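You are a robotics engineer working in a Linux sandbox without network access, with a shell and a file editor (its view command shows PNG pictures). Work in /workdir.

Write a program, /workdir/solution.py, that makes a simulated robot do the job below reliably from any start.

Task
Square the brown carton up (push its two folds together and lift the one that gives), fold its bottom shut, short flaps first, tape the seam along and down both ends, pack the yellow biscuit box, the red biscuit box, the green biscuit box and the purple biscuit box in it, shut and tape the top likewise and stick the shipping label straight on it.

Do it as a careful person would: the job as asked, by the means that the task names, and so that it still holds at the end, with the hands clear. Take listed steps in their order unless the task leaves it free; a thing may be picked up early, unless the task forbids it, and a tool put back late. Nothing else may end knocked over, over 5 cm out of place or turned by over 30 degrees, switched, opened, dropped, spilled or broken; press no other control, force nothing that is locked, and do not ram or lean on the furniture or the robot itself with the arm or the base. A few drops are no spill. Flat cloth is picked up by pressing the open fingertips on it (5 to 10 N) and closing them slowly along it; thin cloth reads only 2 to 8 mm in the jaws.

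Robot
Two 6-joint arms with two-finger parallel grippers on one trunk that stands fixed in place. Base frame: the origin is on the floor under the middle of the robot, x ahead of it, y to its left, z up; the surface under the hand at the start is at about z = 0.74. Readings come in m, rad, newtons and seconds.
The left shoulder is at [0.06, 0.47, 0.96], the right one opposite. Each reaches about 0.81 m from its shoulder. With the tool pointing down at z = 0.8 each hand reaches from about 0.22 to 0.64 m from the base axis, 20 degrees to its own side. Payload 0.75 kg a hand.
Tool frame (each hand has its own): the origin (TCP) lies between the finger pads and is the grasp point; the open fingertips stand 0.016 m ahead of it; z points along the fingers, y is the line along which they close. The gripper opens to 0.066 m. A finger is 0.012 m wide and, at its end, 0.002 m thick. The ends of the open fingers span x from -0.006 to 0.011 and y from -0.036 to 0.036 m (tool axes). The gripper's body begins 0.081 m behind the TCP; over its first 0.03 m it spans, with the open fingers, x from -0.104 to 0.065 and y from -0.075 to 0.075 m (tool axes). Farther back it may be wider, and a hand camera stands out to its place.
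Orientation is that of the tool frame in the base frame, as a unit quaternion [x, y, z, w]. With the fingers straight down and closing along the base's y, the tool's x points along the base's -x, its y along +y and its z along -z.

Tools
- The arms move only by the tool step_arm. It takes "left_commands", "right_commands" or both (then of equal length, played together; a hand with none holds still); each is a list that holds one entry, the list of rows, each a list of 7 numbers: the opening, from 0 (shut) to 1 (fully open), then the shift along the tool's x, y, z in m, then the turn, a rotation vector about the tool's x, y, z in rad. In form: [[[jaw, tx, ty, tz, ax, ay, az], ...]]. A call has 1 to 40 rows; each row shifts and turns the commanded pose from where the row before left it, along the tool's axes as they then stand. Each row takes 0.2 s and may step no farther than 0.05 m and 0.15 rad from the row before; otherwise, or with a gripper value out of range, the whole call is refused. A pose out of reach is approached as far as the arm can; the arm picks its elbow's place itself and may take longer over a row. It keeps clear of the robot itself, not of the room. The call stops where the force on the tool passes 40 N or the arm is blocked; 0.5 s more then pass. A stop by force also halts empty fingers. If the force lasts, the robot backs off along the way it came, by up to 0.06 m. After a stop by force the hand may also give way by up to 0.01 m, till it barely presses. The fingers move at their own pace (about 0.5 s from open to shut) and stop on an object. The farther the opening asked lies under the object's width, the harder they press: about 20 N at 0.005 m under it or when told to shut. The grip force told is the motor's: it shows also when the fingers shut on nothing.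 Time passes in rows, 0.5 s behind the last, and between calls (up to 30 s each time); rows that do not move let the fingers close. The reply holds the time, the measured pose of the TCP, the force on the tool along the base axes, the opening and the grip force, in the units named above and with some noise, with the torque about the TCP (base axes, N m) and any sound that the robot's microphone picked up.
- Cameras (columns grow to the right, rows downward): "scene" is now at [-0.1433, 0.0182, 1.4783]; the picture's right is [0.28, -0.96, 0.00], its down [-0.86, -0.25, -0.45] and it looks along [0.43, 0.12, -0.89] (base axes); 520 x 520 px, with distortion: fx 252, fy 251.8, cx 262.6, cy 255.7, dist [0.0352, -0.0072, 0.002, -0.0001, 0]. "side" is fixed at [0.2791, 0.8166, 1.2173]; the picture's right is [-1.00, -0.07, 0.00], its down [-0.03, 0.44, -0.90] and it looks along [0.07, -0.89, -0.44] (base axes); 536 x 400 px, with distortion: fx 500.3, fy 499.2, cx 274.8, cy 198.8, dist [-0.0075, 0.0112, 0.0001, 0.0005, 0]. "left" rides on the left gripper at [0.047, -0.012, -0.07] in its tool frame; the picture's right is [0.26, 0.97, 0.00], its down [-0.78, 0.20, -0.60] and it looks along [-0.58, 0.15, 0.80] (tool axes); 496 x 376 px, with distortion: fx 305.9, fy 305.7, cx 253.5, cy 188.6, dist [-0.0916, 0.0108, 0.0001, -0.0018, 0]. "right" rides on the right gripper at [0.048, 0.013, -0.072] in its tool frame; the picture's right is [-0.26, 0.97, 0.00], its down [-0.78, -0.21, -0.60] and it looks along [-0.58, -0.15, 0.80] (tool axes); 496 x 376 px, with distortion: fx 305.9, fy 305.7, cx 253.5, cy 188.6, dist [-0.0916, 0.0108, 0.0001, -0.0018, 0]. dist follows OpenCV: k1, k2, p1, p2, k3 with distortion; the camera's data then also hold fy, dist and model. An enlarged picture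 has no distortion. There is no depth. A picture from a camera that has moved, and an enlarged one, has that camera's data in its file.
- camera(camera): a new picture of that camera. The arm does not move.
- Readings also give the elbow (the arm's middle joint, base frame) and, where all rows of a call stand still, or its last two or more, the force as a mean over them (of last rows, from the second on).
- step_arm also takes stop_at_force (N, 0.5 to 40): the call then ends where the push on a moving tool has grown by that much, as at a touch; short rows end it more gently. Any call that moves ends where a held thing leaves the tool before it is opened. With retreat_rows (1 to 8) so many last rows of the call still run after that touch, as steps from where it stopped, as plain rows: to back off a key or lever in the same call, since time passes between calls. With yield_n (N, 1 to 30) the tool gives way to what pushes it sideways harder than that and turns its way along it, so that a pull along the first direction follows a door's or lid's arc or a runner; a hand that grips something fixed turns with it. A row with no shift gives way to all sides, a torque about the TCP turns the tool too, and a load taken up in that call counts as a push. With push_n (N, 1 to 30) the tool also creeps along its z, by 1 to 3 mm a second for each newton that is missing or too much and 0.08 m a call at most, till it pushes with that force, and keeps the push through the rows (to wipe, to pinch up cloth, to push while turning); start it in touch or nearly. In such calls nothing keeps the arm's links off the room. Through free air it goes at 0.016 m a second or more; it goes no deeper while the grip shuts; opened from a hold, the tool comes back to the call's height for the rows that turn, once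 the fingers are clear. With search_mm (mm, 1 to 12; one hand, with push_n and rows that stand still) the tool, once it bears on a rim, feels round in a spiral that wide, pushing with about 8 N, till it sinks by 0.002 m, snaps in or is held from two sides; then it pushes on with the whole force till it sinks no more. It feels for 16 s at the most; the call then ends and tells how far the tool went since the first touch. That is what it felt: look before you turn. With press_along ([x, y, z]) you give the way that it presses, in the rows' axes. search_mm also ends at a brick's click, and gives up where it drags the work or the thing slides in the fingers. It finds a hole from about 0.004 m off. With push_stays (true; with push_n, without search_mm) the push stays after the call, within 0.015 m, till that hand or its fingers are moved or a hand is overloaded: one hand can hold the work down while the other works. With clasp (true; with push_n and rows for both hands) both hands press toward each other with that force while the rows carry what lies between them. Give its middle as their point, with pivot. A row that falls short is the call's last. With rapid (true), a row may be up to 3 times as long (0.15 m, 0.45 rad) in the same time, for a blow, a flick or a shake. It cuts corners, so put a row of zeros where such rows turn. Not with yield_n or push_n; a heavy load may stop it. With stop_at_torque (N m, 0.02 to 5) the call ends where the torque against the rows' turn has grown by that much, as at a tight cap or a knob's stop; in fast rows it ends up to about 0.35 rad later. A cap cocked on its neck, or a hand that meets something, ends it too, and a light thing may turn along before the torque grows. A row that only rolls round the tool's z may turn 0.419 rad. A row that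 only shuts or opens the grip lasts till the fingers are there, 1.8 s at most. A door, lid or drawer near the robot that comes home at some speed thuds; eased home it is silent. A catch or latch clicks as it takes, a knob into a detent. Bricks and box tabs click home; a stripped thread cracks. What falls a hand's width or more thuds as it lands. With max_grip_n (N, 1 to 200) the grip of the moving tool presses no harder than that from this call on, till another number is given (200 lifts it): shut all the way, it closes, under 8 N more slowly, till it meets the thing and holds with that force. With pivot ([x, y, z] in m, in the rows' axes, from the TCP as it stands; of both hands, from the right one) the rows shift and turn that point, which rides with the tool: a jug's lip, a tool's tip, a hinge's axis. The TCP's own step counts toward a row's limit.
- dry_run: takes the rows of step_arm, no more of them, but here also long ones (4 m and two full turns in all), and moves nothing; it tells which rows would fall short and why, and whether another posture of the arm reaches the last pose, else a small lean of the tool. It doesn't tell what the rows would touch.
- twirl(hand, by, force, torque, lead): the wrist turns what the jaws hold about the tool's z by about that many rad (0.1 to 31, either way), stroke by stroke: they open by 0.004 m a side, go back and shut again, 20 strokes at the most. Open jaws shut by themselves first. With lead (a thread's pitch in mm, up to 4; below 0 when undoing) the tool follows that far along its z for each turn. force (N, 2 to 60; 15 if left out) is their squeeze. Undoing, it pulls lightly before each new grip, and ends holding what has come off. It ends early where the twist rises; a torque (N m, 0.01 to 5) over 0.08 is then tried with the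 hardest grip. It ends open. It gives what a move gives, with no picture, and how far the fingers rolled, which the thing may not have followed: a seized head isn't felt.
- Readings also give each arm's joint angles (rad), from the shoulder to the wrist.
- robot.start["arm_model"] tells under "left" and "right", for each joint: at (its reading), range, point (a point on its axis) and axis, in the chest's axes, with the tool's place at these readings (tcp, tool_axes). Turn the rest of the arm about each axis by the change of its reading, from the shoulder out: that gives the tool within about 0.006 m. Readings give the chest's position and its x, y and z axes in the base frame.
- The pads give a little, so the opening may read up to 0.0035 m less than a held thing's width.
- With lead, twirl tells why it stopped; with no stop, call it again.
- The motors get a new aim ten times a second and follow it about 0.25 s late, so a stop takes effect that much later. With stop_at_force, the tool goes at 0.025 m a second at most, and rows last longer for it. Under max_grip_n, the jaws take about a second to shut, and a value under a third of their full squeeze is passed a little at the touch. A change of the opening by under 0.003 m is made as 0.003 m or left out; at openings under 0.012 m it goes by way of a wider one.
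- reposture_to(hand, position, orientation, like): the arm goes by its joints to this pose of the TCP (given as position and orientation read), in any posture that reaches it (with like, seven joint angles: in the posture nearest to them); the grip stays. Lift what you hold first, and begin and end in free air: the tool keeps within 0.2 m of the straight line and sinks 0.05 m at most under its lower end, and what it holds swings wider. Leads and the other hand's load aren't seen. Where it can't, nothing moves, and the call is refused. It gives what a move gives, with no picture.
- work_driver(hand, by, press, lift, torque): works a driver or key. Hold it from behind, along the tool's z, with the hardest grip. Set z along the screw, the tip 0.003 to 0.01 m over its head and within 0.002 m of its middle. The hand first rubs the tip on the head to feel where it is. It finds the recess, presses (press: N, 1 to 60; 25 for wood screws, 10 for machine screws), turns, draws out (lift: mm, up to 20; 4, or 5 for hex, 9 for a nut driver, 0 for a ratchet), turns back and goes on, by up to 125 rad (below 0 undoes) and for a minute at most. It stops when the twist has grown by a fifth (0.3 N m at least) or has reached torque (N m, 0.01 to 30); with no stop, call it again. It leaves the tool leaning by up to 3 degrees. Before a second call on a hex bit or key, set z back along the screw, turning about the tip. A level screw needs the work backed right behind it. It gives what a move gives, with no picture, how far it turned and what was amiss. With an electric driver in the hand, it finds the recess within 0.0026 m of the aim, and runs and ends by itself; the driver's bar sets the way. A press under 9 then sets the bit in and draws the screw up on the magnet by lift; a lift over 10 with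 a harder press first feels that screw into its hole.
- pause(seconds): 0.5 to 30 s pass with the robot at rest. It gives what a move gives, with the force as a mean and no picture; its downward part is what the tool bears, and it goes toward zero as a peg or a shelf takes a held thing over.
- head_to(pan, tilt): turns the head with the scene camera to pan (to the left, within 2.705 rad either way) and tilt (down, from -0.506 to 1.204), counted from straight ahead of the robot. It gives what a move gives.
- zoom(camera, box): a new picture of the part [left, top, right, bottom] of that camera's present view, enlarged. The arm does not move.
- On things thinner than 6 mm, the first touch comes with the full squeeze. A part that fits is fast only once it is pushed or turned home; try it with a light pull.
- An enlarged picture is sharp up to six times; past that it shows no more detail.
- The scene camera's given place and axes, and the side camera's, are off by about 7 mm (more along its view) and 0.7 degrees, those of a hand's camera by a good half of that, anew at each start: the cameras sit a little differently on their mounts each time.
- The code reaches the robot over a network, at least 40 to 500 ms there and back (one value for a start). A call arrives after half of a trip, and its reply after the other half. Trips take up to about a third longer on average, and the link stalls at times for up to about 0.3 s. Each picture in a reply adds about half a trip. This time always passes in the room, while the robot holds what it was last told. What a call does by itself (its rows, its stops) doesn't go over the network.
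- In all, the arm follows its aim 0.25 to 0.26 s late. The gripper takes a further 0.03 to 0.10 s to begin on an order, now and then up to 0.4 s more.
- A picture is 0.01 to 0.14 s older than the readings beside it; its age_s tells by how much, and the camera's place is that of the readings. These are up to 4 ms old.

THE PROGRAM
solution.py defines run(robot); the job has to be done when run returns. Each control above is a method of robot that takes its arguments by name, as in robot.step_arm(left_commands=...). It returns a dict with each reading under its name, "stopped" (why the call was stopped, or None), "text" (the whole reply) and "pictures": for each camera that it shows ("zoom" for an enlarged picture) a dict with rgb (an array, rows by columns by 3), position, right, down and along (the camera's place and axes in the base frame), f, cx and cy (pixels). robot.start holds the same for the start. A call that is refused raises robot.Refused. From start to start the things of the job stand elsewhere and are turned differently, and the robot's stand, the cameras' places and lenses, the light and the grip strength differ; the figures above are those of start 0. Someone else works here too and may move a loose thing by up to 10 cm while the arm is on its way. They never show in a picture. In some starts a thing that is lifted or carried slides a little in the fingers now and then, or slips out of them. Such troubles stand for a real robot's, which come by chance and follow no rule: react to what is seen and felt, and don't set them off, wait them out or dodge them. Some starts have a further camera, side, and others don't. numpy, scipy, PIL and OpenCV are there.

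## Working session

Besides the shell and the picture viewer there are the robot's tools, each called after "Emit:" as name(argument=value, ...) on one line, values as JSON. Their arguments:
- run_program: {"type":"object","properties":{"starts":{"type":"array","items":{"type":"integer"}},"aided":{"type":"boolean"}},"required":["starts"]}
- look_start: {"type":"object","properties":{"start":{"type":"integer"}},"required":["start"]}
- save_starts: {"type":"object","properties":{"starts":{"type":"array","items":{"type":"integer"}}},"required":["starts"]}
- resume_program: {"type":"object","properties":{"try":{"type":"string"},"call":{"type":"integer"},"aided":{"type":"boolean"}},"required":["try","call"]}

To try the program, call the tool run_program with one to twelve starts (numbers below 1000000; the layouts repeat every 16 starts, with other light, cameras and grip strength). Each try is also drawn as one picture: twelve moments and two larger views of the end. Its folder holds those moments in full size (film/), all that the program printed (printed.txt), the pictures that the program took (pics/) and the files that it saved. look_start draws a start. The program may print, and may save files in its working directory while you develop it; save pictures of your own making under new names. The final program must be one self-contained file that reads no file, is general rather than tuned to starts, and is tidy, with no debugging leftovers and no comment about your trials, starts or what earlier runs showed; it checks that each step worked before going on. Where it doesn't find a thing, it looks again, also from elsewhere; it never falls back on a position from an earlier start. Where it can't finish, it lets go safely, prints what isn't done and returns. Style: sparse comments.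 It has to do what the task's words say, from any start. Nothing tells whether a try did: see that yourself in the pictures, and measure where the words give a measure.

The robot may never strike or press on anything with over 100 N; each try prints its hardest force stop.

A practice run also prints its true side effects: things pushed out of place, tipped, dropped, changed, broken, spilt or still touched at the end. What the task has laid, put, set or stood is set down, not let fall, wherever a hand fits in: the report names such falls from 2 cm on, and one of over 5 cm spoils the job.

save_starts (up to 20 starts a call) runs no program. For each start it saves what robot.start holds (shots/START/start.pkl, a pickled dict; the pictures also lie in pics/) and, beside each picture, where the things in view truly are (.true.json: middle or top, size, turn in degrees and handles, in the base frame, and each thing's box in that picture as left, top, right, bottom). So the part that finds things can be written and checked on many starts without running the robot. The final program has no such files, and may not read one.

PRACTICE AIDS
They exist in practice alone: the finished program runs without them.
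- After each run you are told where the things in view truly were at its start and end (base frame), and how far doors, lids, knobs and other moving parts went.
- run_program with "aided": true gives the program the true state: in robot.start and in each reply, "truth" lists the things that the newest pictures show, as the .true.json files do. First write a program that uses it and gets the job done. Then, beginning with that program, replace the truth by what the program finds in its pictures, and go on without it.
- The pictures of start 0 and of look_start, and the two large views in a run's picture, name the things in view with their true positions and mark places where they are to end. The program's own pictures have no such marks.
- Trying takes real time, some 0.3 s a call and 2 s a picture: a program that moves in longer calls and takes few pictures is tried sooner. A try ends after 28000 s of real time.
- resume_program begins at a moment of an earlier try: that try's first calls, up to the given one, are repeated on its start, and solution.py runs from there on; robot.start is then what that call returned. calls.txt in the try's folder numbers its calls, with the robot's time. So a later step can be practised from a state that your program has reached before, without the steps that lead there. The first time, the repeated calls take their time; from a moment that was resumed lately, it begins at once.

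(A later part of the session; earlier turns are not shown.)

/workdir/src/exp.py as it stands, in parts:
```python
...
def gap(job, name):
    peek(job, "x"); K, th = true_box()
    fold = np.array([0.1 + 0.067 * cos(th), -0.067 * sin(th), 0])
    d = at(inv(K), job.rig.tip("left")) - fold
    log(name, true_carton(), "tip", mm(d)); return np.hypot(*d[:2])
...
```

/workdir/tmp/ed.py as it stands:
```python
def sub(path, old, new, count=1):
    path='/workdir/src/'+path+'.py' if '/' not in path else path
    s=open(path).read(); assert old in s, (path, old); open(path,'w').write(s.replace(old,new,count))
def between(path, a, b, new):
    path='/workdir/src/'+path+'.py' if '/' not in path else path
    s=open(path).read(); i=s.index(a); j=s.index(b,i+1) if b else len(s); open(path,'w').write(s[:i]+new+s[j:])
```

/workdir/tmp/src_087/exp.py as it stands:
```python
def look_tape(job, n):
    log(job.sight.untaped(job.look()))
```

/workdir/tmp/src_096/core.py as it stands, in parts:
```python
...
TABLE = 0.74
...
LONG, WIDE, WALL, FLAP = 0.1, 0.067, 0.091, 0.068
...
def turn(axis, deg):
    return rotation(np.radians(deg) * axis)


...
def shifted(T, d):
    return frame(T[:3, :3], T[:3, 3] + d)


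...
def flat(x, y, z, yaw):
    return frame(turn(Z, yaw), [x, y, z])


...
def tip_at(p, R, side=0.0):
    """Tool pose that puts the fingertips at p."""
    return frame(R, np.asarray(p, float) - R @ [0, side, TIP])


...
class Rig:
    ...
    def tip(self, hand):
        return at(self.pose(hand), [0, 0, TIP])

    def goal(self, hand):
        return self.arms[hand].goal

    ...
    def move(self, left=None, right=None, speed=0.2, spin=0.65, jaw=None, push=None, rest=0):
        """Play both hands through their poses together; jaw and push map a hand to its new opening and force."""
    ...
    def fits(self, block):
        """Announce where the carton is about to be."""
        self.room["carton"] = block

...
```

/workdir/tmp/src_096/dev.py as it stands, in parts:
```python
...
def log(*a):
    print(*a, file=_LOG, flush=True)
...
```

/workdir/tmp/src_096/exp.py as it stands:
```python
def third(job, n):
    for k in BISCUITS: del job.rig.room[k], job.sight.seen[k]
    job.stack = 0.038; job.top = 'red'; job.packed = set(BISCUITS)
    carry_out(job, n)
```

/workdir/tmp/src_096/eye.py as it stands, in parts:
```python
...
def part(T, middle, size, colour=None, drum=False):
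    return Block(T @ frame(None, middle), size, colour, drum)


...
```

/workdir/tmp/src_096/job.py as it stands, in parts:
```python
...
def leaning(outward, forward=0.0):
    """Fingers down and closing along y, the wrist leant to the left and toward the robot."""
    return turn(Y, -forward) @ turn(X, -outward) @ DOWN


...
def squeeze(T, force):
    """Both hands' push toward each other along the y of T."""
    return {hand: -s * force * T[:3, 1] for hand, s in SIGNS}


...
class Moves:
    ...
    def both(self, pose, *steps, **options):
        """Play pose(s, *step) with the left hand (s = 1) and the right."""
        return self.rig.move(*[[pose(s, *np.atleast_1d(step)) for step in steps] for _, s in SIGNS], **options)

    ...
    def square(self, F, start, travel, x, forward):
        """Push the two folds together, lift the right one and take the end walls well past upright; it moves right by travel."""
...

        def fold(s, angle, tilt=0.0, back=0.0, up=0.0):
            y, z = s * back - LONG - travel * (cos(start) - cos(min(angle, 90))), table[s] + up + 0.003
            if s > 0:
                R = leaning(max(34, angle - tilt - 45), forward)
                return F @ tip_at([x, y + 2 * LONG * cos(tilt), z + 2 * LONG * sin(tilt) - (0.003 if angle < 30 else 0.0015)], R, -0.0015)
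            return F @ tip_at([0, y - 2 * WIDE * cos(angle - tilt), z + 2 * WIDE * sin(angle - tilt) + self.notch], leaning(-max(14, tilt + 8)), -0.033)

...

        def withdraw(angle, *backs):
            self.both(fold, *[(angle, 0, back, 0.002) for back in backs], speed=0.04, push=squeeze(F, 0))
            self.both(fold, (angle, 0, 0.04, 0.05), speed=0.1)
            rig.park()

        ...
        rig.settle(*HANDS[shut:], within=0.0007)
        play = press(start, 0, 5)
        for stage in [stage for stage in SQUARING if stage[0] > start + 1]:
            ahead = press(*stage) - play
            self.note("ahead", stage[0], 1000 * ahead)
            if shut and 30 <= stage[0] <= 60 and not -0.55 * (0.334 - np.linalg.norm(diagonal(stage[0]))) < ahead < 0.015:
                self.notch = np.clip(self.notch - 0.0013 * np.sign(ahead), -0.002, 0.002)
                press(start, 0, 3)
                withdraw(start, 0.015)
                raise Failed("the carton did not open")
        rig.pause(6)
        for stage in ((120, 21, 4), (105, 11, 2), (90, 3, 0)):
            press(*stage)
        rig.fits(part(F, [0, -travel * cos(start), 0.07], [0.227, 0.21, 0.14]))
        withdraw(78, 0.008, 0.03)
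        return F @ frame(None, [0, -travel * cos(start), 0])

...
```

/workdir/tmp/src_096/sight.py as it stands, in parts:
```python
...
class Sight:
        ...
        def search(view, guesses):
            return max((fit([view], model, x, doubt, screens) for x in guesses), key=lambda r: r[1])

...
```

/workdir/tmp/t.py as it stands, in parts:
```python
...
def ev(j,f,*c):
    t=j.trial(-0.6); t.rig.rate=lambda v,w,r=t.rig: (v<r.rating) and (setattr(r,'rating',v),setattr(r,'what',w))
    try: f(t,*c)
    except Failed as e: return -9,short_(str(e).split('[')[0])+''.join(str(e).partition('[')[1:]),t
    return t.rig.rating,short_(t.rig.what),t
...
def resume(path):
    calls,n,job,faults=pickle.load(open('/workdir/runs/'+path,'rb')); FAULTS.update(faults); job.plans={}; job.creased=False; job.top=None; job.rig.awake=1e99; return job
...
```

Emit:
resume_program(try="090_start16", call=237, aided=true)

```text
start 16: the program ran to its end; ended at 437 s after 22 calls; force stops 0; side effects: none; picture: runs/106_start16/film.png
truly, at the start (base frame, m): brown carton middle [0.251, 0.016, 0.742], turned -102.0 degrees; yellow biscuit box middle [0.527, 0.162, 0.756], turned 110.0 degrees; brown carton inside top [0.212, 0.024, 0.811], turned -102.0 degrees; red biscuit box middle [0.4, 0.151, 0.756], turned 57.0 degrees; green biscuit box middle [0.523, 0.033, 0.756], turned -115.0 degrees; purple biscuit box middle [0.419, -0.078, 0.756], turned 0.0 degrees; shipping label middle [0.362, 0.313, 0.815], turned -91.0 degrees; label feeder middle [0.4, 0.312, 0.777], turned -91.0 degrees; brown carton front top flap middle [0.33, 0.0, 0.742], turned to 0.0 degrees (shut 90.0, open 0.0); brown carton left top flap middle [0.332, 0.032, 0.748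], turned to 0.0 degrees (shut 90.0, open 0.0); brown carton back top flap middle [0.302, -0.133, 0.75], turned to 0.0 degrees (shut 90.0, open 0.0); brown carton left wall middle [0.258, 0.048, 0.748], turned to 2.0 degrees (shut 90.0, open 0.0); brown carton back wall middle [0.224, -0.116, 0.75], turned to 178.0 degrees (shut 90.0, open 0.0); red tape gun middle [0.368, -0.222, 0.769], turned 7.0 degrees; cashew cookie middle [0.349, 0.437, 0.759], turned 51.0 degrees; baked pineapple tart middle [0.407, 0.437, 0.759], turned -43.0 degrees
truly, at the end (base frame, m): brown carton middle [0.333, 0.038, 0.742], turned -81.0 degrees; yellow biscuit box middle [0.527, 0.162, 0.756], turned 110.0 degrees; brown carton inside top [0.294, 0.031, 0.811], turned -81.0 degrees; red biscuit box middle [0.508, 0.249, 0.756], turned 0.0 degrees; green biscuit box middle [0.523, 0.033, 0.756], turned -115.0 degrees; purple biscuit box middle [0.501, -0.075, 0.756], turned 1.0 degrees; shipping label middle [0.362, 0.313, 0.815], turned -91.0 degrees; brown carton left wall middle [0.319, 0.127, 0.81], turned to 79.9 degrees (shut 90.0, open 0.0); brown carton left bottom flap middle [0.244, 0.114, 0.81], turned to 0.0 degrees (shut 90.0, open 0.0); brown carton back wall middle [0.337, 0.015, 0.878], turned to 100.1 degrees (shut 90.0, open 0.0); brown carton right wall middle [0.352, -0.074, 0.81], turned to 79.9 degrees (shut 90.0, open 0.0); brown carton back bottom flap middle [0.258, 0.002, 0.878], turned to 0.0 degrees (shut 90.0, open 0.0); brown carton right bottom flap middle [0.277, -0.087, 0.81], turned to -0.0 degrees (shut 90.0, open 0.0); brown carton left top flap middle [0.394, 0.139, 0.81], turned to 0.3 degrees (shut 90.0, open 0.0); brown carton back top flap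 middle [0.416, 0.028, 0.878], turned to 0.4 degrees (shut 90.0, open 0.0); brown carton right top flap middle [0.427, -0.062, 0.81], turned to 0.0 degrees (shut 90.0, open 0.0)
truly, parts that move: brown carton front top flap turns from 90 (shut) to 0 (open) degrees: 0 at the start, 0 to 1 on the way, 1 at the end; brown carton left top flap turns from 90 (shut) to 0 (open) degrees: 0 at the start, 0 to 0.3 on the way, 0.3 at the end; brown carton back top flap turns from 90 (shut) to 0 (open) degrees: 0 at the start, 0 to 0.5 on the way, 0.4 at the end; brown carton left wall turns from 90 (shut) to 0 (open) degrees: 2 at the start, 2 to 135 on the way, 79.9 at the end; brown carton back wall turns from 90 (shut) to 0 (open) degrees: 178 at the start, 45 to 178 on the way, 100.1 at the end; brown carton left bottom flap turns from 90 (shut) to 0 (open) degrees: 0 at the start, 0 to 0 on the way, 0 at the end; brown carton front bottom flap turns from 90 (shut) to 0 (open) degrees: 0 at the start, 0 to 0.4 on the way, 0.4 at the end; brown carton back bottom flap turns from 90 (shut) to 0 (open) degrees: 0 at the start, 0 to 0 on the way, 0 at the end
```

```bash
cd /workdir; cat runs/106_start16/log.txt
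```

```text
start 0.327 0.010 4 th91 tilt3 z0.817  tip [4 -1 -21]
back 0.327 0.030 4 th83 tilt3 z0.816  tip [4 -1 -20]
back more 0.327 0.040 5 th83 tilt3 z0.816  tip [4 -1 -21]
roll 7 and back 0.329 0.051 6 th81 tilt3 z0.816  tip [4 -1 -20]
roll 14 and back 0.332 0.051 8 th80 tilt3 z0.815  tip [4 -1 -20]
roll 21 and back 0.333 0.038 9 th80  tip [18 11 -16]
roll 28 and back 0.333 0.038 9 th80  tip [17 10 -16]
## end 259 0.333 0.038 9 th80  real=179
```

```bash
cd /workdir; python3 - <<'E'
import sys; sys.path.insert(0,'tmp')
from ed import *
sub('job','def fold(s, angle, tilt=0.0, back=0.0, up=0.0):','def fold(s, angle, tilt=0.0, back=0.0, up=0.0, roll=0.0):')
sub('job','R = leaning(max(34, angle - tilt - 45), forward)','R = leaning(max(34, angle - tilt - 45), forward) @ turn(Z, roll)')
sub('job','''        def withdraw(angle, *backs):
            self.both(fold, *[(angle, 0, back, 0.002) for back in backs], speed=0.04, push=squeeze(F, 0))
            self.both(fold, (angle, 0, 0.04, 0.05), speed=0.1)
''','''        def withdraw(angle, *backs, roll=0.0):
            self.both(fold, *[(angle, 0, back, 0.002, roll) for back in backs], speed=0.04, push=squeeze(F, 0))
            self.both(fold, (angle, 0, 0.04, 0.05, roll), speed=0.1)
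''')
sub('job','''        withdraw(78, 0.008, 0.03)
''','''        # A corner of a leaning fingertip can wedge in the crease; rolling the hand twists it out.
        withdraw(78, 0.008, 0.03, roll=min(2 * forward, 29))
''')
E
cat O; TO=2 ./O 0 1 2 3 4 5 6 7 8 9 10 11 12 13 14 15 2>&1 | cut -c1-200 | tail -60
```

```text
#!/bin/bash
# ./O [-v] layouts : offline rehearsal on two cores
export OMP_NUM_THREADS=1 OPENBLAS_NUM_THREADS=1; v=""; [ "$1" = "-v" ] && { v=-v; shift; }
rm -f tmp/o_*.txt; echo "$@" | tr ' ' '\n' | timeout 570 xargs -P2 -I{} sh -c "python3 tmp/off.py $v {} > tmp/o_{}.txt 2>&1"
for s in "$@"; do cat tmp/o_$s.txt | sed 's/ 1.00  / 1 /g' | grep -v '^$'; done
== 0 square_up 1 purple red 33s | bottom_up 0.80 L/deck purple 0s | 
== 1 square_up 1 green 4s | bottom_up 0.92 L/deck green 0s | 
== 2 square_up 1 red 4s | bottom_up 0.92 L/deck red 0s | 
== 3 square_up 1 1s | bottom_up 0.92 L/deck 0s | 
== 4 square_up 1 1s | bottom_up 0.92 L/deck 0s | 
== 5 square_up 0.61 Ljoints 12s | bottom_up 0.80 L/deck 0s | 
== 6 square_up 0.70 L/deck 8s | bottom_up 0.80 L/deck 0s | 
== 7 square_up 1 2s | bottom_up 0.92 R/deck 0s | 
== 8 square_up 1 1s | bottom_up 0.92 L/deck 0s | 
== 9 square_up 1 1s | bottom_up 0.92 L/deck 0s | 
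== 10 square_up 1 8s | bottom_up 0.92 L/deck 0s | 
== 11 square_up 1 purple yellow 13s | bottom_up 0.92 L/deck yellow 0s | 
== 12 square_up 1 1s | bottom_up 0.92 L/deck 0s | 
== 13 square_up 1 yellow 4s | bottom_up 0.92 L/deck 0s | 
== 14 square_up 1 1s | bottom_up 0.92 L/deck 0s | 
== 15 square_up 1 yellow purple 9s | bottom_up 0.92 L/deck 0s | 
```

```bash
cd /workdir; cat tmp/t.py | head -50; cat tmp/off.py | head -50
```

```text
__name__='x'; exec(open('tmp/off.py').read())
def ev(j,f,*c):
    t=j.trial(-0.6); t.rig.rate=lambda v,w,r=t.rig: (v<r.rating) and (setattr(r,'rating',v),setattr(r,'what',w))
    try: f(t,*c)
    except Failed as e: return -9,short_(str(e).split('[')[0])+''.join(str(e).partition('[')[1:]),t
    return t.rig.rating,short_(t.rig.what),t
def tab(j,f,rows,cols):
    print(' '*12,*['%-16s'%fmt(c) for c in cols])
    for r in rows: print('%-12s'%fmt(r),*['%5.2f %-10s'%(lambda e:(e[0],e[1][:10]))(ev(j,f,r,c)) for c in cols])
def top(j,f,choices,n=4):
    res=sorted(((*ev(j,f,*c),c) for c in choices),key=lambda r:-r[0])
    for r in res[:n]: print('  %.2f'%r[0],r[1],fmt(r[3]),*r[2].rig.in_the_way)
def resume(path):
    calls,n,job,faults=pickle.load(open('/workdir/runs/'+path,'rb')); FAULTS.update(faults); job.plans={}; job.creased=False; job.top=None; job.rig.awake=1e99; return job
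def grip_at(psi): return frame(aim([cos(psi), 0, sin(psi)], Y), [GRIP, 0, 0]) @ frame(None, [-0.004, 0, -0.012])
# think the whole job through on the layouts: python3 tmp/off.py [-v] 0 1 2
exec(open('tmp/ld.py').read()); exec(open('tmp/lays.py').read())
import time,os
Rig.enter=_enter
V='-v' in sys.argv
def short_(w): return w.replace('left','L').replace('right','R').replace(' hand','').replace(' and ','/').replace('the ','').replace(' cannot','!').replace('gun ','').replace(' ','')[:14]
_rate=Rehearsal.rate
def rate(s,v,what):
    if v<s.rating: s.what=what
    _rate(s,v,what)
Rehearsal.rate=rate; Rehearsal.what=''
def fmt(c):
    if isinstance(c,np.ndarray) and c.shape==(4,4): return '(%.3f %.3f %.0f)'%tuple(place_of(c))
    if isinstance(c,(tuple,list)): return '['+' '.join(map(fmt,c))+']'
    return '%.3g'%c if isinstance(c,float) else str(c)
def setup(s):
    L=layout(s); _,rig=fake(); rig.room=room_of(L)
    for n in BISCUITS: rig.room[n].colour=n
    for h in HANDS: rig.arms[h].rebase(PARK[h],postures(h,PARK[h])[0])
    class S: seen={'gun':[],**{n:[rig.room[n]] for n in BISCUITS}}; last={'gun':[*at(L['gun'],ROLL)[:2],yaw_of(L['gun'])],'feeder':place_of(rig.room['label'].T),**{n:np.array([*place_of(rig.room[n].T),0]) for n in BISCUITS}}
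    rig.awake=1e99; j=Job(rig,S); j.C=L['flat']; j.G=L['gun']; j=j.trial(-0.6); j.rig.rate=lambda v,w,r=j.rig: (v<r.rating) and (setattr(r,'rating',v),setattr(r,'what',w))
    return j
def note(self,*w):
    if self is TOP[0] and (w[0].startswith(('rated','aside','packing'))) and V: print('    ',*map(fmt,w))
    elif self is TOP[0] and w[0]=='aside': print('aside',w[1],end=' ')
Moves.note=note; TOP=[None]
Foresight.contents=lambda s,C: {n for n in BISCUITS if n not in s.rig.room}
Foresight.between_fingers=lambda s,h,b: b
Foresight.whiteness=lambda s,*a: float('label' not in s.rig.room)
Rehearsal.opening=lambda s,h: 0.05
from collections import Counter as Cnt
WHY=Cnt(); _fi=Failed.__init__
def fi(self,m):
    _fi(self,m); f=sys._getframe(1); names=[]
    while f: names.append(f.f_code.co_name); f=f.f_back
    mv=[n for n in names if n in vars(Moves) and n not in ('both','enter_both','roll','poise','choose','perform','plan','rating','park','jaws')]
    if 'for it' not in m: WHY[(mv or ['-'])[0]+':'+short_(m.replace('no room: ','').split('[')[0].split(' its')[0])]+=1
Failed.__init__=fi
if __name__=='__main__':
  for s in [int(a) for a in sys.argv[1:] if a.isdigit()]:
    j=TOP[0]=setup(s); work=list(WORK.items())[1:]; print('==',s,end='\n' if V else ' ')
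    for n,(name,step) in enumerate(work):
        if n>=int(os.environ.get('TO',99)): break
        t0=time.time(); j.rig.rating=1; j.rig.what=''; j.rig.in_the_way=set(); WHY.clear()
        try:
            if n==0 and 'TO' not in os.environ: j.make_room(*[w[1] for w in work[:7]])
            step(j)
        except Failed as e: print(name,'FAILED',e,WHY.most_common(6)); break
        if V and j.rig.rating<0.7: print('    why',WHY.most_common(5))
        print(f'{step.__name__} {j.rig.rating:.2f}',short_(j.rig.what),*j.rig.in_the_way,f'{time.time()-t0:.0f}s',end='\n' if V else ' | ',flush=True)
```

```bash
cd /workdir; sed -n 1,128p src/plan.py | cut -c1-190
```

```text
def apart(A, B):
    """The distance between two places of the carton, a degree counting as two millimetres."""
    return np.linalg.norm((A - B)[:2, 3]) + 0.002 * abs(wrap(yaw_of(A) - yaw_of(B)))


class Job(Moves):
    """The steps of the job; each looks first, so it can be begun again after a mishap."""

    def __init__(self, rig, sight):
        super().__init__(rig, sight)
        self.C, self.G, self.next, self.flaps, self.creased = None, None, None, OPEN, False
        self.packed, self.top, self.stack, self.needed = set(), None, 0.038, []

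    def prepare(self):
        """Find the things, and use them to measure the true geometry of both arms."""
        rig, sight = self.rig, self.sight
        rig.room["unknown"] = Block(flat(0.45, 0, TABLE + 0.04, 0), [0.55, 1.4, 0.08])
        self.jaws(1.0, rest=0)
        self.rig.park()
        sight.align_head()
        self.survey()
        del rig.room["unknown"]
        before, middle, shots = dict(sight.seen), at(self.C, [0.09, -0.05, 0.01]), {}
        for hand, s in SIGNS:
            shots[hand] = [sight.shoot(hand, q) for q in sight.lookouts(hand, middle + 0.04 * s * Y)]
            self.rig.park(hand)
        self.survey()
        things = [b for name, parts in sight.seen.items() for a, b in zip(before[name], parts) if apart(a.T, b.T) < 0.01]
        for hand, arm in rig.arms.items():
            sight.align_hand(hand, shots[hand], things, middle)
            arm.goal = pose_for(hand, arm.q)

    def survey(self):
        self.G = self.sight.gun()
        self.sight.label()
        for name in BISCUITS:
            self.sight.biscuit(name)
        self.C, _ = self.sight.unsquared(self.C)
        self.sight.surroundings()

    def look(self, C=None, *flaps):
        self.C, self.flaps = self.sight.standing(self.C if C is None else C, *flaps or [self.flaps])
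        return self.C

    def find_gun(self):
        """Where the gun lies; if it has been moved, so is, for the most part, the place where it belongs."""
        left_at, G = self.sight.seen.get("gun"), self.sight.gun()
        if left_at and apart(left_at[0].T, G) > 0.03:
            self.G = blend(self.G, G, 0.65)
        return G

    def watch(self):
        """Look for the things again that are no longer where they were."""
        finders = {name: partial(self.sight.biscuit, name) for name in BISCUITS} | {"gun": self.find_gun, "feeder": self.sight.label}
        for name, find in finders.items():
            try:
                self.sight.confirm(name, 0.012)
            except (Failed, KeyError):
                with suppress(Failed):
                    find()

    def recover(self):
        """After a mishap: stop pushing, put down what is still held and take the hands away."""
        rig = self.rig
        with suppress(Failed):
            rig.move(push=dict.fromkeys(HANDS, 0 * Z), rest=2)
        rig.room.pop("shut carton", None)
        for hand, arm in rig.arms.items():
            if rig.opening(hand) < 0.012 or arm.jaw > 0:
                rig.load[hand] = []
            with suppress(Failed):
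                if not rig.load[hand]:
                    rig.go(hand, jaw=np.clip((rig.opening(hand) + 0.015) / 0.066, 0.3, 1), rest=2)
        for hand in HANDS:
            back = -rig.goal(hand)[:3, 2] * (not rig.load[hand])
            for away in (0.02 * Z + 0.05 * back, 0.05 * Z):
                with suppress(Failed):
                    rig.go(hand, shifted(rig.goal(hand), away), speed=0.08)
        for hand in 2 * sorted(HANDS, key=lambda h: not rig.load[h]):
            with suppress(Failed):
                if rig.load[hand] and rig.load[hand][0].colour:
                    self.put_down(hand, self.taken_at)
                elif rig.load[hand]:
                    rig.enter(hand, carrying(SWING))
                    self.put_gun_back()
                rig.park(hand)

    def around(self, *but):
        return [block for name, block in self.rig.room.items() if name not in but]

    def make_room(self, *work):
        """Think the work through, and set aside the boxes that stand in its way."""
        for _ in range(len(BISCUITS) + 1):
            trial = self.trial(self.rig.floor)
            for step in work:
                step(trial)
            earlier, self.needed = self.needed, self.needed + trial.rig.swept
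            if not trial.rig.in_the_way:
                return
            if not all(self.set_aside(name, trial.rig.room["carton"]) for name in sorted(trial.rig.in_the_way)):
                if not earlier and len(work) == 1:
                    raise Failed("there is no free place for the boxes")
                work, self.needed = work[:1], []

    def set_aside(self, name, carton):
        """Move a box to the nearest free place, if possible one from which it can be packed into carton; False if there is none."""
        box, others, needed = self.sight.biscuit(name), self.around(name), np.vstack(self.needed)
        ways, fixed = list(islice(grips(box, others, FETCHING), 6)), self.around(*BISCUITS) + [carton]
        places = ranked(lambda x, y, yaw: np.hypot(x - box.T[0, 3], y - box.T[1, 3]) + 0.001 * abs(yaw),
                        steps(0.24, 0.62, 0.01), steps(round(self.G[1, 3], 2) + 0.03, 0.36, 0.01), (0, -30, 30, -60, 60, 90))
        free = [Block(flat(x, y, box.T[2, 3], yaw), 2 * box.half, name) for x, y, yaw in places]
        free = [there for there in free if gap(there.points(), others, False) > 0.01 and there.gap(needed) > 0.012]
        for onward, there in product((PACKING[:24], FETCHING[:40]), free):
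            if apart(there.T, box.T) > 0.02 and any(grips(there, fixed, onward)):
                for (hand, grip), end in product(ways, (0, 180)):
                    T = there.T @ frame(turn(Z, end)) @ inv(hold(grip))
                    if has_room(hand, T, others):
                        self.note("aside", name, hand, there.T)
                        self.pick(name, hand, grip)
                        self.put_down(hand, T)
                        self.sight.last[name][:3] = place_of(there.T)
                        self.rig.park(hand)
                        self.sight.biscuit(name)
                        return True
        return False
```

```bash
cd /workdir; grep -H "rated square" runs/096_start*/log.txt | cut -c1-120; cat > tmp/sq.py <<'E'
exec(open('tmp/t.py').read())
import re,glob
for f in sorted(glob.glob('runs/096_start*/log.txt')):
    m=re.search(r'rated square (\S+) \[\((\S+) (\S+) (\S+)\) 2 (\S+) (\S+) (\S+)\]',open(f).read())
    if not m: continue
    r,x,y,yaw,tr,xx,fw=map(float,m.groups())
    if fw==0: continue
    j=resume(f.split('/')[1]+'/cp2.pkl')
    F=flat(x,y,TABLE,yaw)
    def go(t):
        t.rig.fits(part(F, [0, -WIDE, 0.005], [0.227, 0.191 + 0.134, 0.01])); t.square(F,2,tr,xx,fw)
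    e=ev(j,go); print(f.split('/')[1],r,fw,'->','%.2f'%e[0],e[1],e[2].rig.in_the_way)
E
python3 tmp/sq.py
```

```text
runs/096_start33/log.txt:  rated square 0.90 [(0.335 -0.019 -0) 2 0.06 -0.025 15]
runs/096_start34/log.txt:  rated square 0.99 [(0.336 -0.069 -0) 2 0.03 -0.025 0]
runs/096_start38/log.txt:  rated square 0.71 [(0.320 -0.018 0) 2 0.09 -0.035 27]
runs/096_start39/log.txt:  rated square 0.99 [(0.333 -0.018 2) 2 0.09 -0.025 0]
runs/096_start40/log.txt:  rated square 0.96 [(0.335 0.021 1) 2 0.12 -0.025 27]
096_start33 0.9 15.0 -> 0.35 L/label set()
096_start38 0.71 27.0 -> 0.44 L/label set()Traceback (most recent call last):
  File "/workdir/tmp/sq.py", line 8, in <module>
    j=resume(f.split('/')[1]+'/cp2.pkl')
  File "<string>", line 14, in resume
FileNotFoundError: [Errno 2] No such file or directory: '/workdir/runs/096_start40/cp2.pkl'
```

```bash
cd /workdir; python3 - <<'E'
import sys; sys.path.insert(0,'tmp')
from ed import *
sub('job','''        def withdraw(angle, *backs, roll=0.0):
            self.both(fold, *[(angle, 0, back, 0.002, roll) for back in backs], speed=0.04, push=squeeze(F, 0))
            self.both(fold, (angle, 0, 0.04, 0.05, roll), speed=0.1)
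''','''        def withdraw(*way):
            self.both(fold, *way, speed=0.04, push=squeeze(F, 0))
            self.both(fold, (way[-1][0], 0, 0.04, 0.05), speed=0.1)
''')
sub('job','''        withdraw(78, 0.008, 0.03, roll=min(2 * forward, 29))
''','''        roll = min(1.5 * forward, 30)
        withdraw((88, 0, 0.002, 0.002, roll), (82, 0, 0.006, 0.002, roll), (78, 0, 0.03, 0.002))
''')
sub('job','withdraw(start, 0.015)','withdraw((start, 0, 0.015, 0.002))')
E
sed -i "s#/cp2.pkl')#/cp2.pkl' if 'start40' not in f else '097_start40/cp2.pkl')#" tmp/sq.py; sed -i "s#j=resume(f.split('/')\[1\]+'/cp2.pkl' if#j=resume(f.split('/')[1]+'/cp2.pkl' if#; s#runs/096_start\*#runs/09[06]_start*#" tmp/sq.py; python3 tmp/sq.py 2>&1 | tail -12; grep -n "class Rehearsal" -A75 src/room.py | cut -c1-170
```

```text
Traceback (most recent call last):
  File "/workdir/tmp/sq.py", line 8, in <module>
    j=resume(f.split('/')[1]+'/cp2.pkl' if 'start40' not in f else '097_start40/cp2.pkl')
  File "<string>", line 14, in resume
FileNotFoundError: [Errno 2] No such file or directory: '/workdir/runs/090_start16/cp2.pkl'
148:class Rehearsal(Rig):
149-    """Goes through moves in thought, and rates them 1 if they leave enough room, else less."""
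150-
151-    def __init__(self, rig, floor):
152-        self.reply, self.keep_awake = rig.reply, rig.keep_awake
153-        self.keep_awake()
154-        self.room, self.load, self.arms = dict(rig.room), dict(rig.load), copy.deepcopy(rig.arms)
155-        self.rating, self.floor = 1.0, floor
156-        self.in_the_way, self.swept = set(), [np.zeros((0, 3))]
157-
158-    def rate(self, value, what):
159-        self.rating = min(self.rating, value)
160-        if self.rating <= self.floor:
161-            raise Failed(f"no room: {what}")
162-
163-    def clear(self, P, what, spare, deck):
164-        self.swept.append(P[P[:, 2] < TABLE + 0.05])
165-        lo, hi = (P.min(0) - 0.02).tolist(), (P.max(0) + 0.02).tolist()
166-        for name, block in self.room.items():
167-            if name != "carton" and (deck or name != "deck") and block.meets(lo, hi):
168-                rating = block.gap(P) / (deck if name == "deck" else spare)
169-                if name not in BISCUITS:
170-                    self.rate(rating, f"{what} and {name}")
171-                elif rating < 0.7:
172-                    self.in_the_way.add(name)
173-
174-    def fits(self, block):
175-        flat_lying = block.half[2] < 0.01
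176-        self.clear(block.points(), "carton", 0.008, 0 if flat_lying else 0.014)
177-
178-    def play(self, steps, pushes):
179-        rows = list(zip(*steps.values()))
180-        for poses in rows:
181-            for hand, T in zip(steps, poses):
182-                arm = self.arms[hand]
183-                change = np.abs(T - arm.goal)
184-                if max(change[:, 3].max() / 0.01, change.max() / 0.08) > (1e-4 if poses is rows[-1] else 1):
185-                    q = joints_for(hand, T, arm.q)
186-                    if slack(q) < 0 or np.abs(q - arm.q).max() > 0.7:
187-                        raise Failed(f"the {hand} hand cannot reach {np.round(T[:3, 3], 2)}")
188-                    self.rate(min(slack(q) / 0.05, (abs(q[4]) - 0.08) / 0.08), f"{hand} joints")
189-                    arm.goal, arm.q = T, q
190-                    self.inspect(hand)
191-
192-    def inspect(self, hand):
193-        arm = self.arms[hand]
194-        body, loads = at(arm.goal, BODY), [at(arm.goal, block.points()) for block in self.load[hand]]
195-        self.clear(hand_points(arm.goal, arm.jaw), f"{hand} hand", 0.012, 0.02 - 0.006 * (arm.goal[2, 3] < 0.85))
196-        self.rate((body[:, 2].min() - TABLE) / 0.015, f"{hand} hand and table")
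197-        for P in loads:
198-            self.clear(P, f"{hand} load", 0.012, 0.02)
199-        if np.linalg.norm(arm.goal[:3, 3] - self.goal(OTHER[hand])[:3, 3]) < 0.4:
200-            self.rate(gap(np.vstack([body, *loads]), self.blocks(OTHER[hand])[1:], False, 0.012) / 0.01, "the two arms")
201-
202-    def travel(self, hand, end):
203-        self.arms[hand].rebase(pose_for(hand, end), end)
204-        self.inspect(hand)
205-
206-    def pose(self, hand):
207-        return self.arms[hand].goal
208-
209-    def listen(self):
210-        return "rip"
211-
212-    def pause(self, seconds):
213-        pass
214-
215-    def feel(self, *hands):
216-        self.move(**{h: shifted(self.goal(h), -0.006 * Z) for h in hands})
217-
218-    def check_grip(self, hand, what, least, most):
219-        pass
```

```bash
cd /workdir; sed -i "s#j=resume(.*#j=resume(f.split('/')[1]+'/cp1.pkl')#" tmp/sq.py; python3 tmp/sq.py 2>&1 | tail -12
```

```text
090_start16 0.56 27.0 -> 0.62 L/label {'red', 'purple'}
090_start17 0.96 15.0 -> 1.00  {'green'}
090_start19 0.96 15.0 -> 1.00  set()
090_start22 0.7 27.0 -> 0.68 L/deck set()
090_start24 0.96 27.0 -> -9.00 L!reach[0.31 0.11 0.75] set()
096_start33 0.9 15.0 -> 0.85 Ljoints {'green'}
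096_start38 0.71 27.0 -> 0.68 L/deck set()
096_start40 0.96 27.0 -> 0.69 L/table set()
```

```bash
cd /workdir; cat >> src/exp.py <<'E'
def built(job, n):
    rig = job.rig; rig.arms["left"].jaw = 0
    gap(job, "start")
    p, R, Q = rig.tip("left"), rig.goal("left")[:3, :3], rig.goal("right")
    lean = lambda a, roll: turn(Y, -27) @ turn(X, 45 - a) @ turn(Y, 27) @ R @ turn(Z, roll)
    rig.move([tip_at(p + [0, 0.009, -0.002], lean(43, 30)), tip_at(p + [0, 0.026, -0.003], lean(37, 30)), tip_at(p + [0, 0.058, -0.003], lean(34, 0))],
             [shifted(Q, [0, -0.005, 0.002]), shifted(Q, [0, -0.008, 0.001]), shifted(Q, [0, -0.033, 0])], speed=0.04)
    gap(job, "after")
E
EXP=1 ./B 'watch=True, cp="090_start16/cp1.pkl", main=built, call=237'
```

```text
(no output)
```

Emit:
resume_program(try="090_start16", call=237, aided=true)

```text
start 16: the program ran to its end; ended at 420 s after 4 calls; force stops 0; side effects: none; picture: runs/107_start16/film.png
truly, at the start (base frame, m): brown carton middle [0.251, 0.016, 0.742], turned -102.0 degrees; yellow biscuit box middle [0.527, 0.162, 0.756], turned 110.0 degrees; brown carton inside top [0.212, 0.024, 0.811], turned -102.0 degrees; red biscuit box middle [0.4, 0.151, 0.756], turned 57.0 degrees; green biscuit box middle [0.523, 0.033, 0.756], turned -115.0 degrees; purple biscuit box middle [0.419, -0.078, 0.756], turned 0.0 degrees; shipping label middle [0.362, 0.313, 0.815], turned -91.0 degrees; label feeder middle [0.4, 0.312, 0.777], turned -91.0 degrees; brown carton front top flap middle [0.33, 0.0, 0.742], turned to 0.0 degrees (shut 90.0, open 0.0); brown carton left top flap middle [0.332, 0.032, 0.748], turned to 0.0 degrees (shut 90.0, open 0.0); brown carton back top flap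 middle [0.302, -0.133, 0.75], turned to 0.0 degrees (shut 90.0, open 0.0); brown carton left wall middle [0.258, 0.048, 0.748], turned to 2.0 degrees (shut 90.0, open 0.0); brown carton back wall middle [0.224, -0.116, 0.75], turned to 178.0 degrees (shut 90.0, open 0.0); red tape gun middle [0.368, -0.222, 0.769], turned 7.0 degrees; cashew cookie middle [0.349, 0.437, 0.759], turned 51.0 degrees; baked pineapple tart middle [0.407, 0.437, 0.759], turned -43.0 degrees
truly, at the end (base frame, m): brown carton middle [0.326, 0.016, 0.742], turned -86.0 degrees; yellow biscuit box middle [0.527, 0.162, 0.756], turned 110.0 degrees; red biscuit box middle [0.508, 0.249, 0.756], turned 0.0 degrees; green biscuit box middle [0.523, 0.033, 0.756], turned -115.0 degrees; purple biscuit box middle [0.501, -0.075, 0.756], turned 1.0 degrees; shipping label middle [0.362, 0.313, 0.815], turned -91.0 degrees; brown carton right wall middle [0.335, -0.101, 0.809], turned to 76.3 degrees (shut 90.0, open 0.0); brown carton back wall middle [0.328, -0.015, 0.877], turned to 103.7 degrees (shut 90.0, open 0.0); brown carton left wall middle [0.32, 0.102, 0.81], turned to 76.3 degrees (shut 90.0, open 0.0); brown carton left bottom flap middle [0.244, 0.097, 0.81], turned to 0.0 degrees (shut 90.0, open 0.0); brown carton right bottom flap middle [0.259, -0.106, 0.809], turned to -0.0 degrees (shut 90.0, open 0.0); brown carton back bottom flap middle [0.248, -0.021, 0.877], turned to 0.0 degrees (shut 90.0, open 0.0); brown carton right top flap middle [0.411, -0.095, 0.809], turned to 0.0 degrees (shut 90.0, open 0.0); brown carton back top flap middle [0.408, -0.009, 0.876], turned to 0.4 degrees (shut 90.0, open 0.0); brown carton left top flap middle [0.396, 0.108, 0.81], turned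 to 0.3 degrees (shut 90.0, open 0.0); brown carton front bottom flap middle [0.246, 0.011, 0.742], turned to 0.1 degrees (shut 90.0, open 0.0)
truly, parts that move: brown carton front top flap turns from 90 (shut) to 0 (open) degrees: 0 at the start, 0 to 0 on the way, 0 at the end; brown carton left top flap turns from 90 (shut) to 0 (open) degrees: 0 at the start, 0 to 0.3 on the way, 0.3 at the end; brown carton back top flap turns from 90 (shut) to 0 (open) degrees: 0 at the start, 0 to 0.4 on the way, 0.4 at the end; brown carton left wall turns from 90 (shut) to 0 (open) degrees: 2 at the start, 2 to 90.8 on the way, 76.3 at the end; brown carton back wall turns from 90 (shut) to 0 (open) degrees: 178 at the start, 89.2 to 178 on the way, 103.7 at the end; brown carton left bottom flap turns from 90 (shut) to 0 (open) degrees: 0 at the start, 0 to 0 on the way, 0 at the end; brown carton right wall turns from 90 (shut) to 0 (open) degrees: 90.8 at the start, 76.3 to 90.8 on the way, 76.3 at the end; brown carton back bottom flap turns from 90 (shut) to 0 (open) degrees: 0 at the start, 0 to 0 on the way, 0 at the end
```

```bash
cd /workdir; cat runs/107_start16/log.txt; grep -n "def tape" -A62 src/plan.py | cut -c1-190; grep -n "def hold_aside" -B42 -A28 src/job.py | cut -c1-190
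```

```text
start 0.327 0.010 4 th91 tilt3 z0.817  tip [4 -1 -21]
after 0.326 0.017 4 th76  tip [56 6 -16]
## end 241 0.326 0.017 4 th76  real=3
222:    def tape(self):
223-        def press_and_tack(job, pitch, yaw):
224-            job.press_shut(C, pitch, yaw)
225-            job.look(None, SHUT)
226-            job.take_gun(G)
227-            job.tack(job.C)
228-
229-        def pin_and_strip(job, pitch, yaw):
230-            job.hold_aside(job.C, pitch, yaw)
231-            for _ in range(3):
232-                if job.strip(job.look(None, SHUT)):
233-                    break
234-
235-        C, G = self.look(None, self.flaps, (45, 85, 45, 85), (70, 85, 70, 85)), self.find_gun()
236-        self.perform(press_and_tack, ranked(lambda pitch, yaw: abs(pitch - 32) + 0.5 * abs(yaw), (35, 28, 42, 23), (0, 8, -8, 15, -15, 25, -25)))
237-        self.perform(pin_and_strip, [(pitch, yaw) for pitch in (36, 30, 42) for yaw in (70, 55, 85)])
238-        self.put_gun_back()
239-        self.lift_off("left")
240-        self.rig.park()
241-        self.sight.gun()
242-        self.look(None, SHUT, (45, 85, 45, 85))
243-        if min(self.flaps[::2]) < 55:
244-            raise Failed("the tape does not hold the flaps")
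245-        for place in self.sight.untaped(self.C):
246-            raise Failed(f"the {place} is not taped")
247-
248-    def put_gun_back(self):
249-        middle = at(self.G, [0.093, 0, 0])
250-        self.perform(Job.return_gun, [(motion(middle, -0.015, 0, 0, 0, 0, yaw) @ self.G,) for yaw in (0, -5, -10, 5, -15)])
251-
252-    def tip_over(self):
253-        def tip(job, D, *clasp):
254-            job.slide(C, D)
255-            job.rig.park()
256-            job.C = job.look(D, SHUT)
257-            job.next = flat(0.335, job.C[1, 3], TABLE, yaw_of(job.C))
258-            job.lay_down(job.C, 0.335, *clasp)
259-            job.rig.park()
260-            job.C, _ = job.sight.lying(job.next, 90, SHUT)
261-
262-        def rehearse(job, *choice):
263-            tip(job, *choice)
264-            job.top_up()
265-
266-        if self.next is not None and self.sight.has_become(lying_parts(*place_of(self.next), 90, SHUT)):
267-            self.C, _ = self.sight.lying(self.next, 90, SHUT)
268-        else:
269-            C = self.look(None, SHUT)
270-            places = ranked(lambda y, yaw, clasp: abs(y + 0.01) + 0.004 * abs(yaw) + 0.006 * clasp[0] + 3 * clasp[1],
271-                            steps(-0.13, 0.11, 0.02), (0, -8, 8), ((6, 0), (10, 0), (10, 0.008)))
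272-            tip(self, *self.plan(rehearse, [(flat(0.335, y, C[2, 3], yaw), *clasp) for y, yaw, clasp in places]))
273-
274-    def top_up(self):
275-        def reach_boxes(job):
276-            job.open_wide()
277-            job.rig.fits(Block(job.rig.room["carton"].T, 2 * job.rig.room["carton"].half + 0.025))
278-            job.rig.in_the_way |= {name for name, box in job.rig.room.items() if name in BISCUITS and not any(grips(box, job.around(*BISCUITS), FETCHING))}
279-
280-        places = ranked(lambda x, y: abs(x - 0.275) + abs(y + 0.015), (0.275, 0.29), steps(-0.06, 0.03, 0.015))
281-        self.stand_up(SHUT, [flat(x, y, RIGHT_WAY_UP, 0) for x, y in places], reach_boxes)
282-
283-    def open_wide(self):
284-        self.look(None, OPEN, FLARED)
412-        rig.go("right", way, speed=0.08, push=GUN_WEIGHT / 2)
413-        high = [way[-1][0, 3] - 0.06, way[-1][1, 3], 1.06]
414-        rig.go("right", [frame(G[:3, :3] @ DOWN, high)], speed=0.08, push=GUN_WEIGHT, rest=2)
415-        self.note("hanging")
416-        rig.go("right", carrying(25), speed=0.1, spin=0.4)
417-        self.swing_gun()
418-
419-    def swing_gun(self):
420-        """Lean the hand over until the gun's weight has swung it to the fingers' near side."""
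421-        over = SWING + 26
422-        for _ in range(4):
423-            self.rig.go("right", [carrying(over), carrying(SWING)], speed=0.1, spin=0.4, rest=2)
424-            self.grip = self.grip_on_gun(gun_grip(10), (-30, -5, 15, 31))
425-            if self.short_of_swing() < 2 or over == 88:
426-                break
427-            over = min(over + 0.8 * self.short_of_swing() + 1, 88)
428-        self.note("swung")
429-        if self.short_of_swing() > 12:
430-            raise Failed("the tape gun is jammed in the fingers")
431-
432-    def short_of_swing(self):
433-        return SWING - degrees(atan2(self.grip[0, 0], self.grip[0, 2]))
434-
435-    def return_gun(self, G):
436-        """Lean the gun forward, stand it on its nose and lay it down."""
437-        rig = self.rig
438-        way = self.gun_way(G, ((55, SWING + 32), (50, SWING + 20), (45, 45), (40, 25), (30, 12), (20, 8), (10, 8), (0, 8)))
439-        high = shifted(way[0], 0.11 * Z)
440-        rig.go("right", [frame(G[:3, :3] @ leaning(0, SWING), high[:3, 3]), high], speed=0.1, spin=0.4, rest=2)
441-        self.note("swung back")
442-        rig.go("right", way[0], speed=0.08, rest=1)
443-        rig.load["right"] = gun_blocks(inv(way[-1]) @ G)[:1]
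444-        self.note("nose")
445-        rig.go("right", way[:4], speed=0.08, spin=0.4, push=GUN_WEIGHT / 2, rest=1)
446-        self.note("half")
447-        rig.go("right", way[4:], speed=0.08, push=np.zeros(3), rest=1)
448-        self.note("laid")
449-        rig.move(jaw={"right": 0.8}, rest=1)
450-        rig.load["right"] = []
451-        rig.room.update(zip(GUN_PIECES, gun_blocks(G)))
452-        rig.go("right", shifted(rig.goal("right"), 0.13 * Z))
453-
454:    def hold_aside(self, C, pitch=36, yaw=55, roll=0):
455-        """Pin the carton down by its near edge, clear of the seam."""
456-        rig = self.rig
457-        path = [C @ tip_at([-0.042, 0.02, z], upright(turn(Z, yaw) @ inward(1, pitch)) @ turn(Z, roll)) for z in (0.04, 0.008, 0.003)]
458-        self.lift_off("left")
459-        rig.move(jaw={"left": 0})
460-        rig.enter("left", path)
461-        rig.settle("left", within=0.002)
462-        rig.go("left", path[1], speed=0.05)
463-        rig.go("left", path[2], push=-22 * Z, rest=1)
464-        self.note("pinned")
465-
466-    def grip_on_gun(self, grip, swings=(0,)):
467-        self.rig.check_grip("right", "tape gun", 0.017, 0.03)
468-        H = self.sight.held_gun(grip, swings)
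469-        self.rig.load["right"] = gun_blocks(inv(H))
470-        return H
471-
472-    def roll(self, C, H, *steps, **options):
473-        self.rig.go("right", [gun_at(C, H, *step) for step in steps], **{"speed": 0.04, "rest": 1, **options})
474-        self.note(f"{np.round(steps[-1], 3)}")
475-
476-    def poise(self, C, *steps, **options):
477-        """Carry the gun through free air, see how it hangs and set its roller right; returns the grip."""
478-        H = self.grip
479-        self.rig.go("right", [gun_at(C, H, *step) for step in steps], **{"speed": 0.1, "spin": 0.5, "rest": 1, **options})
480-        H = self.grip = self.grip_on_gun(H)
481-        self.rig.place(right=gun_at(C, H, *steps[-1]), speed=0.06, within=0.002)
482-        self.note(f"poised {steps[-1]}")
```

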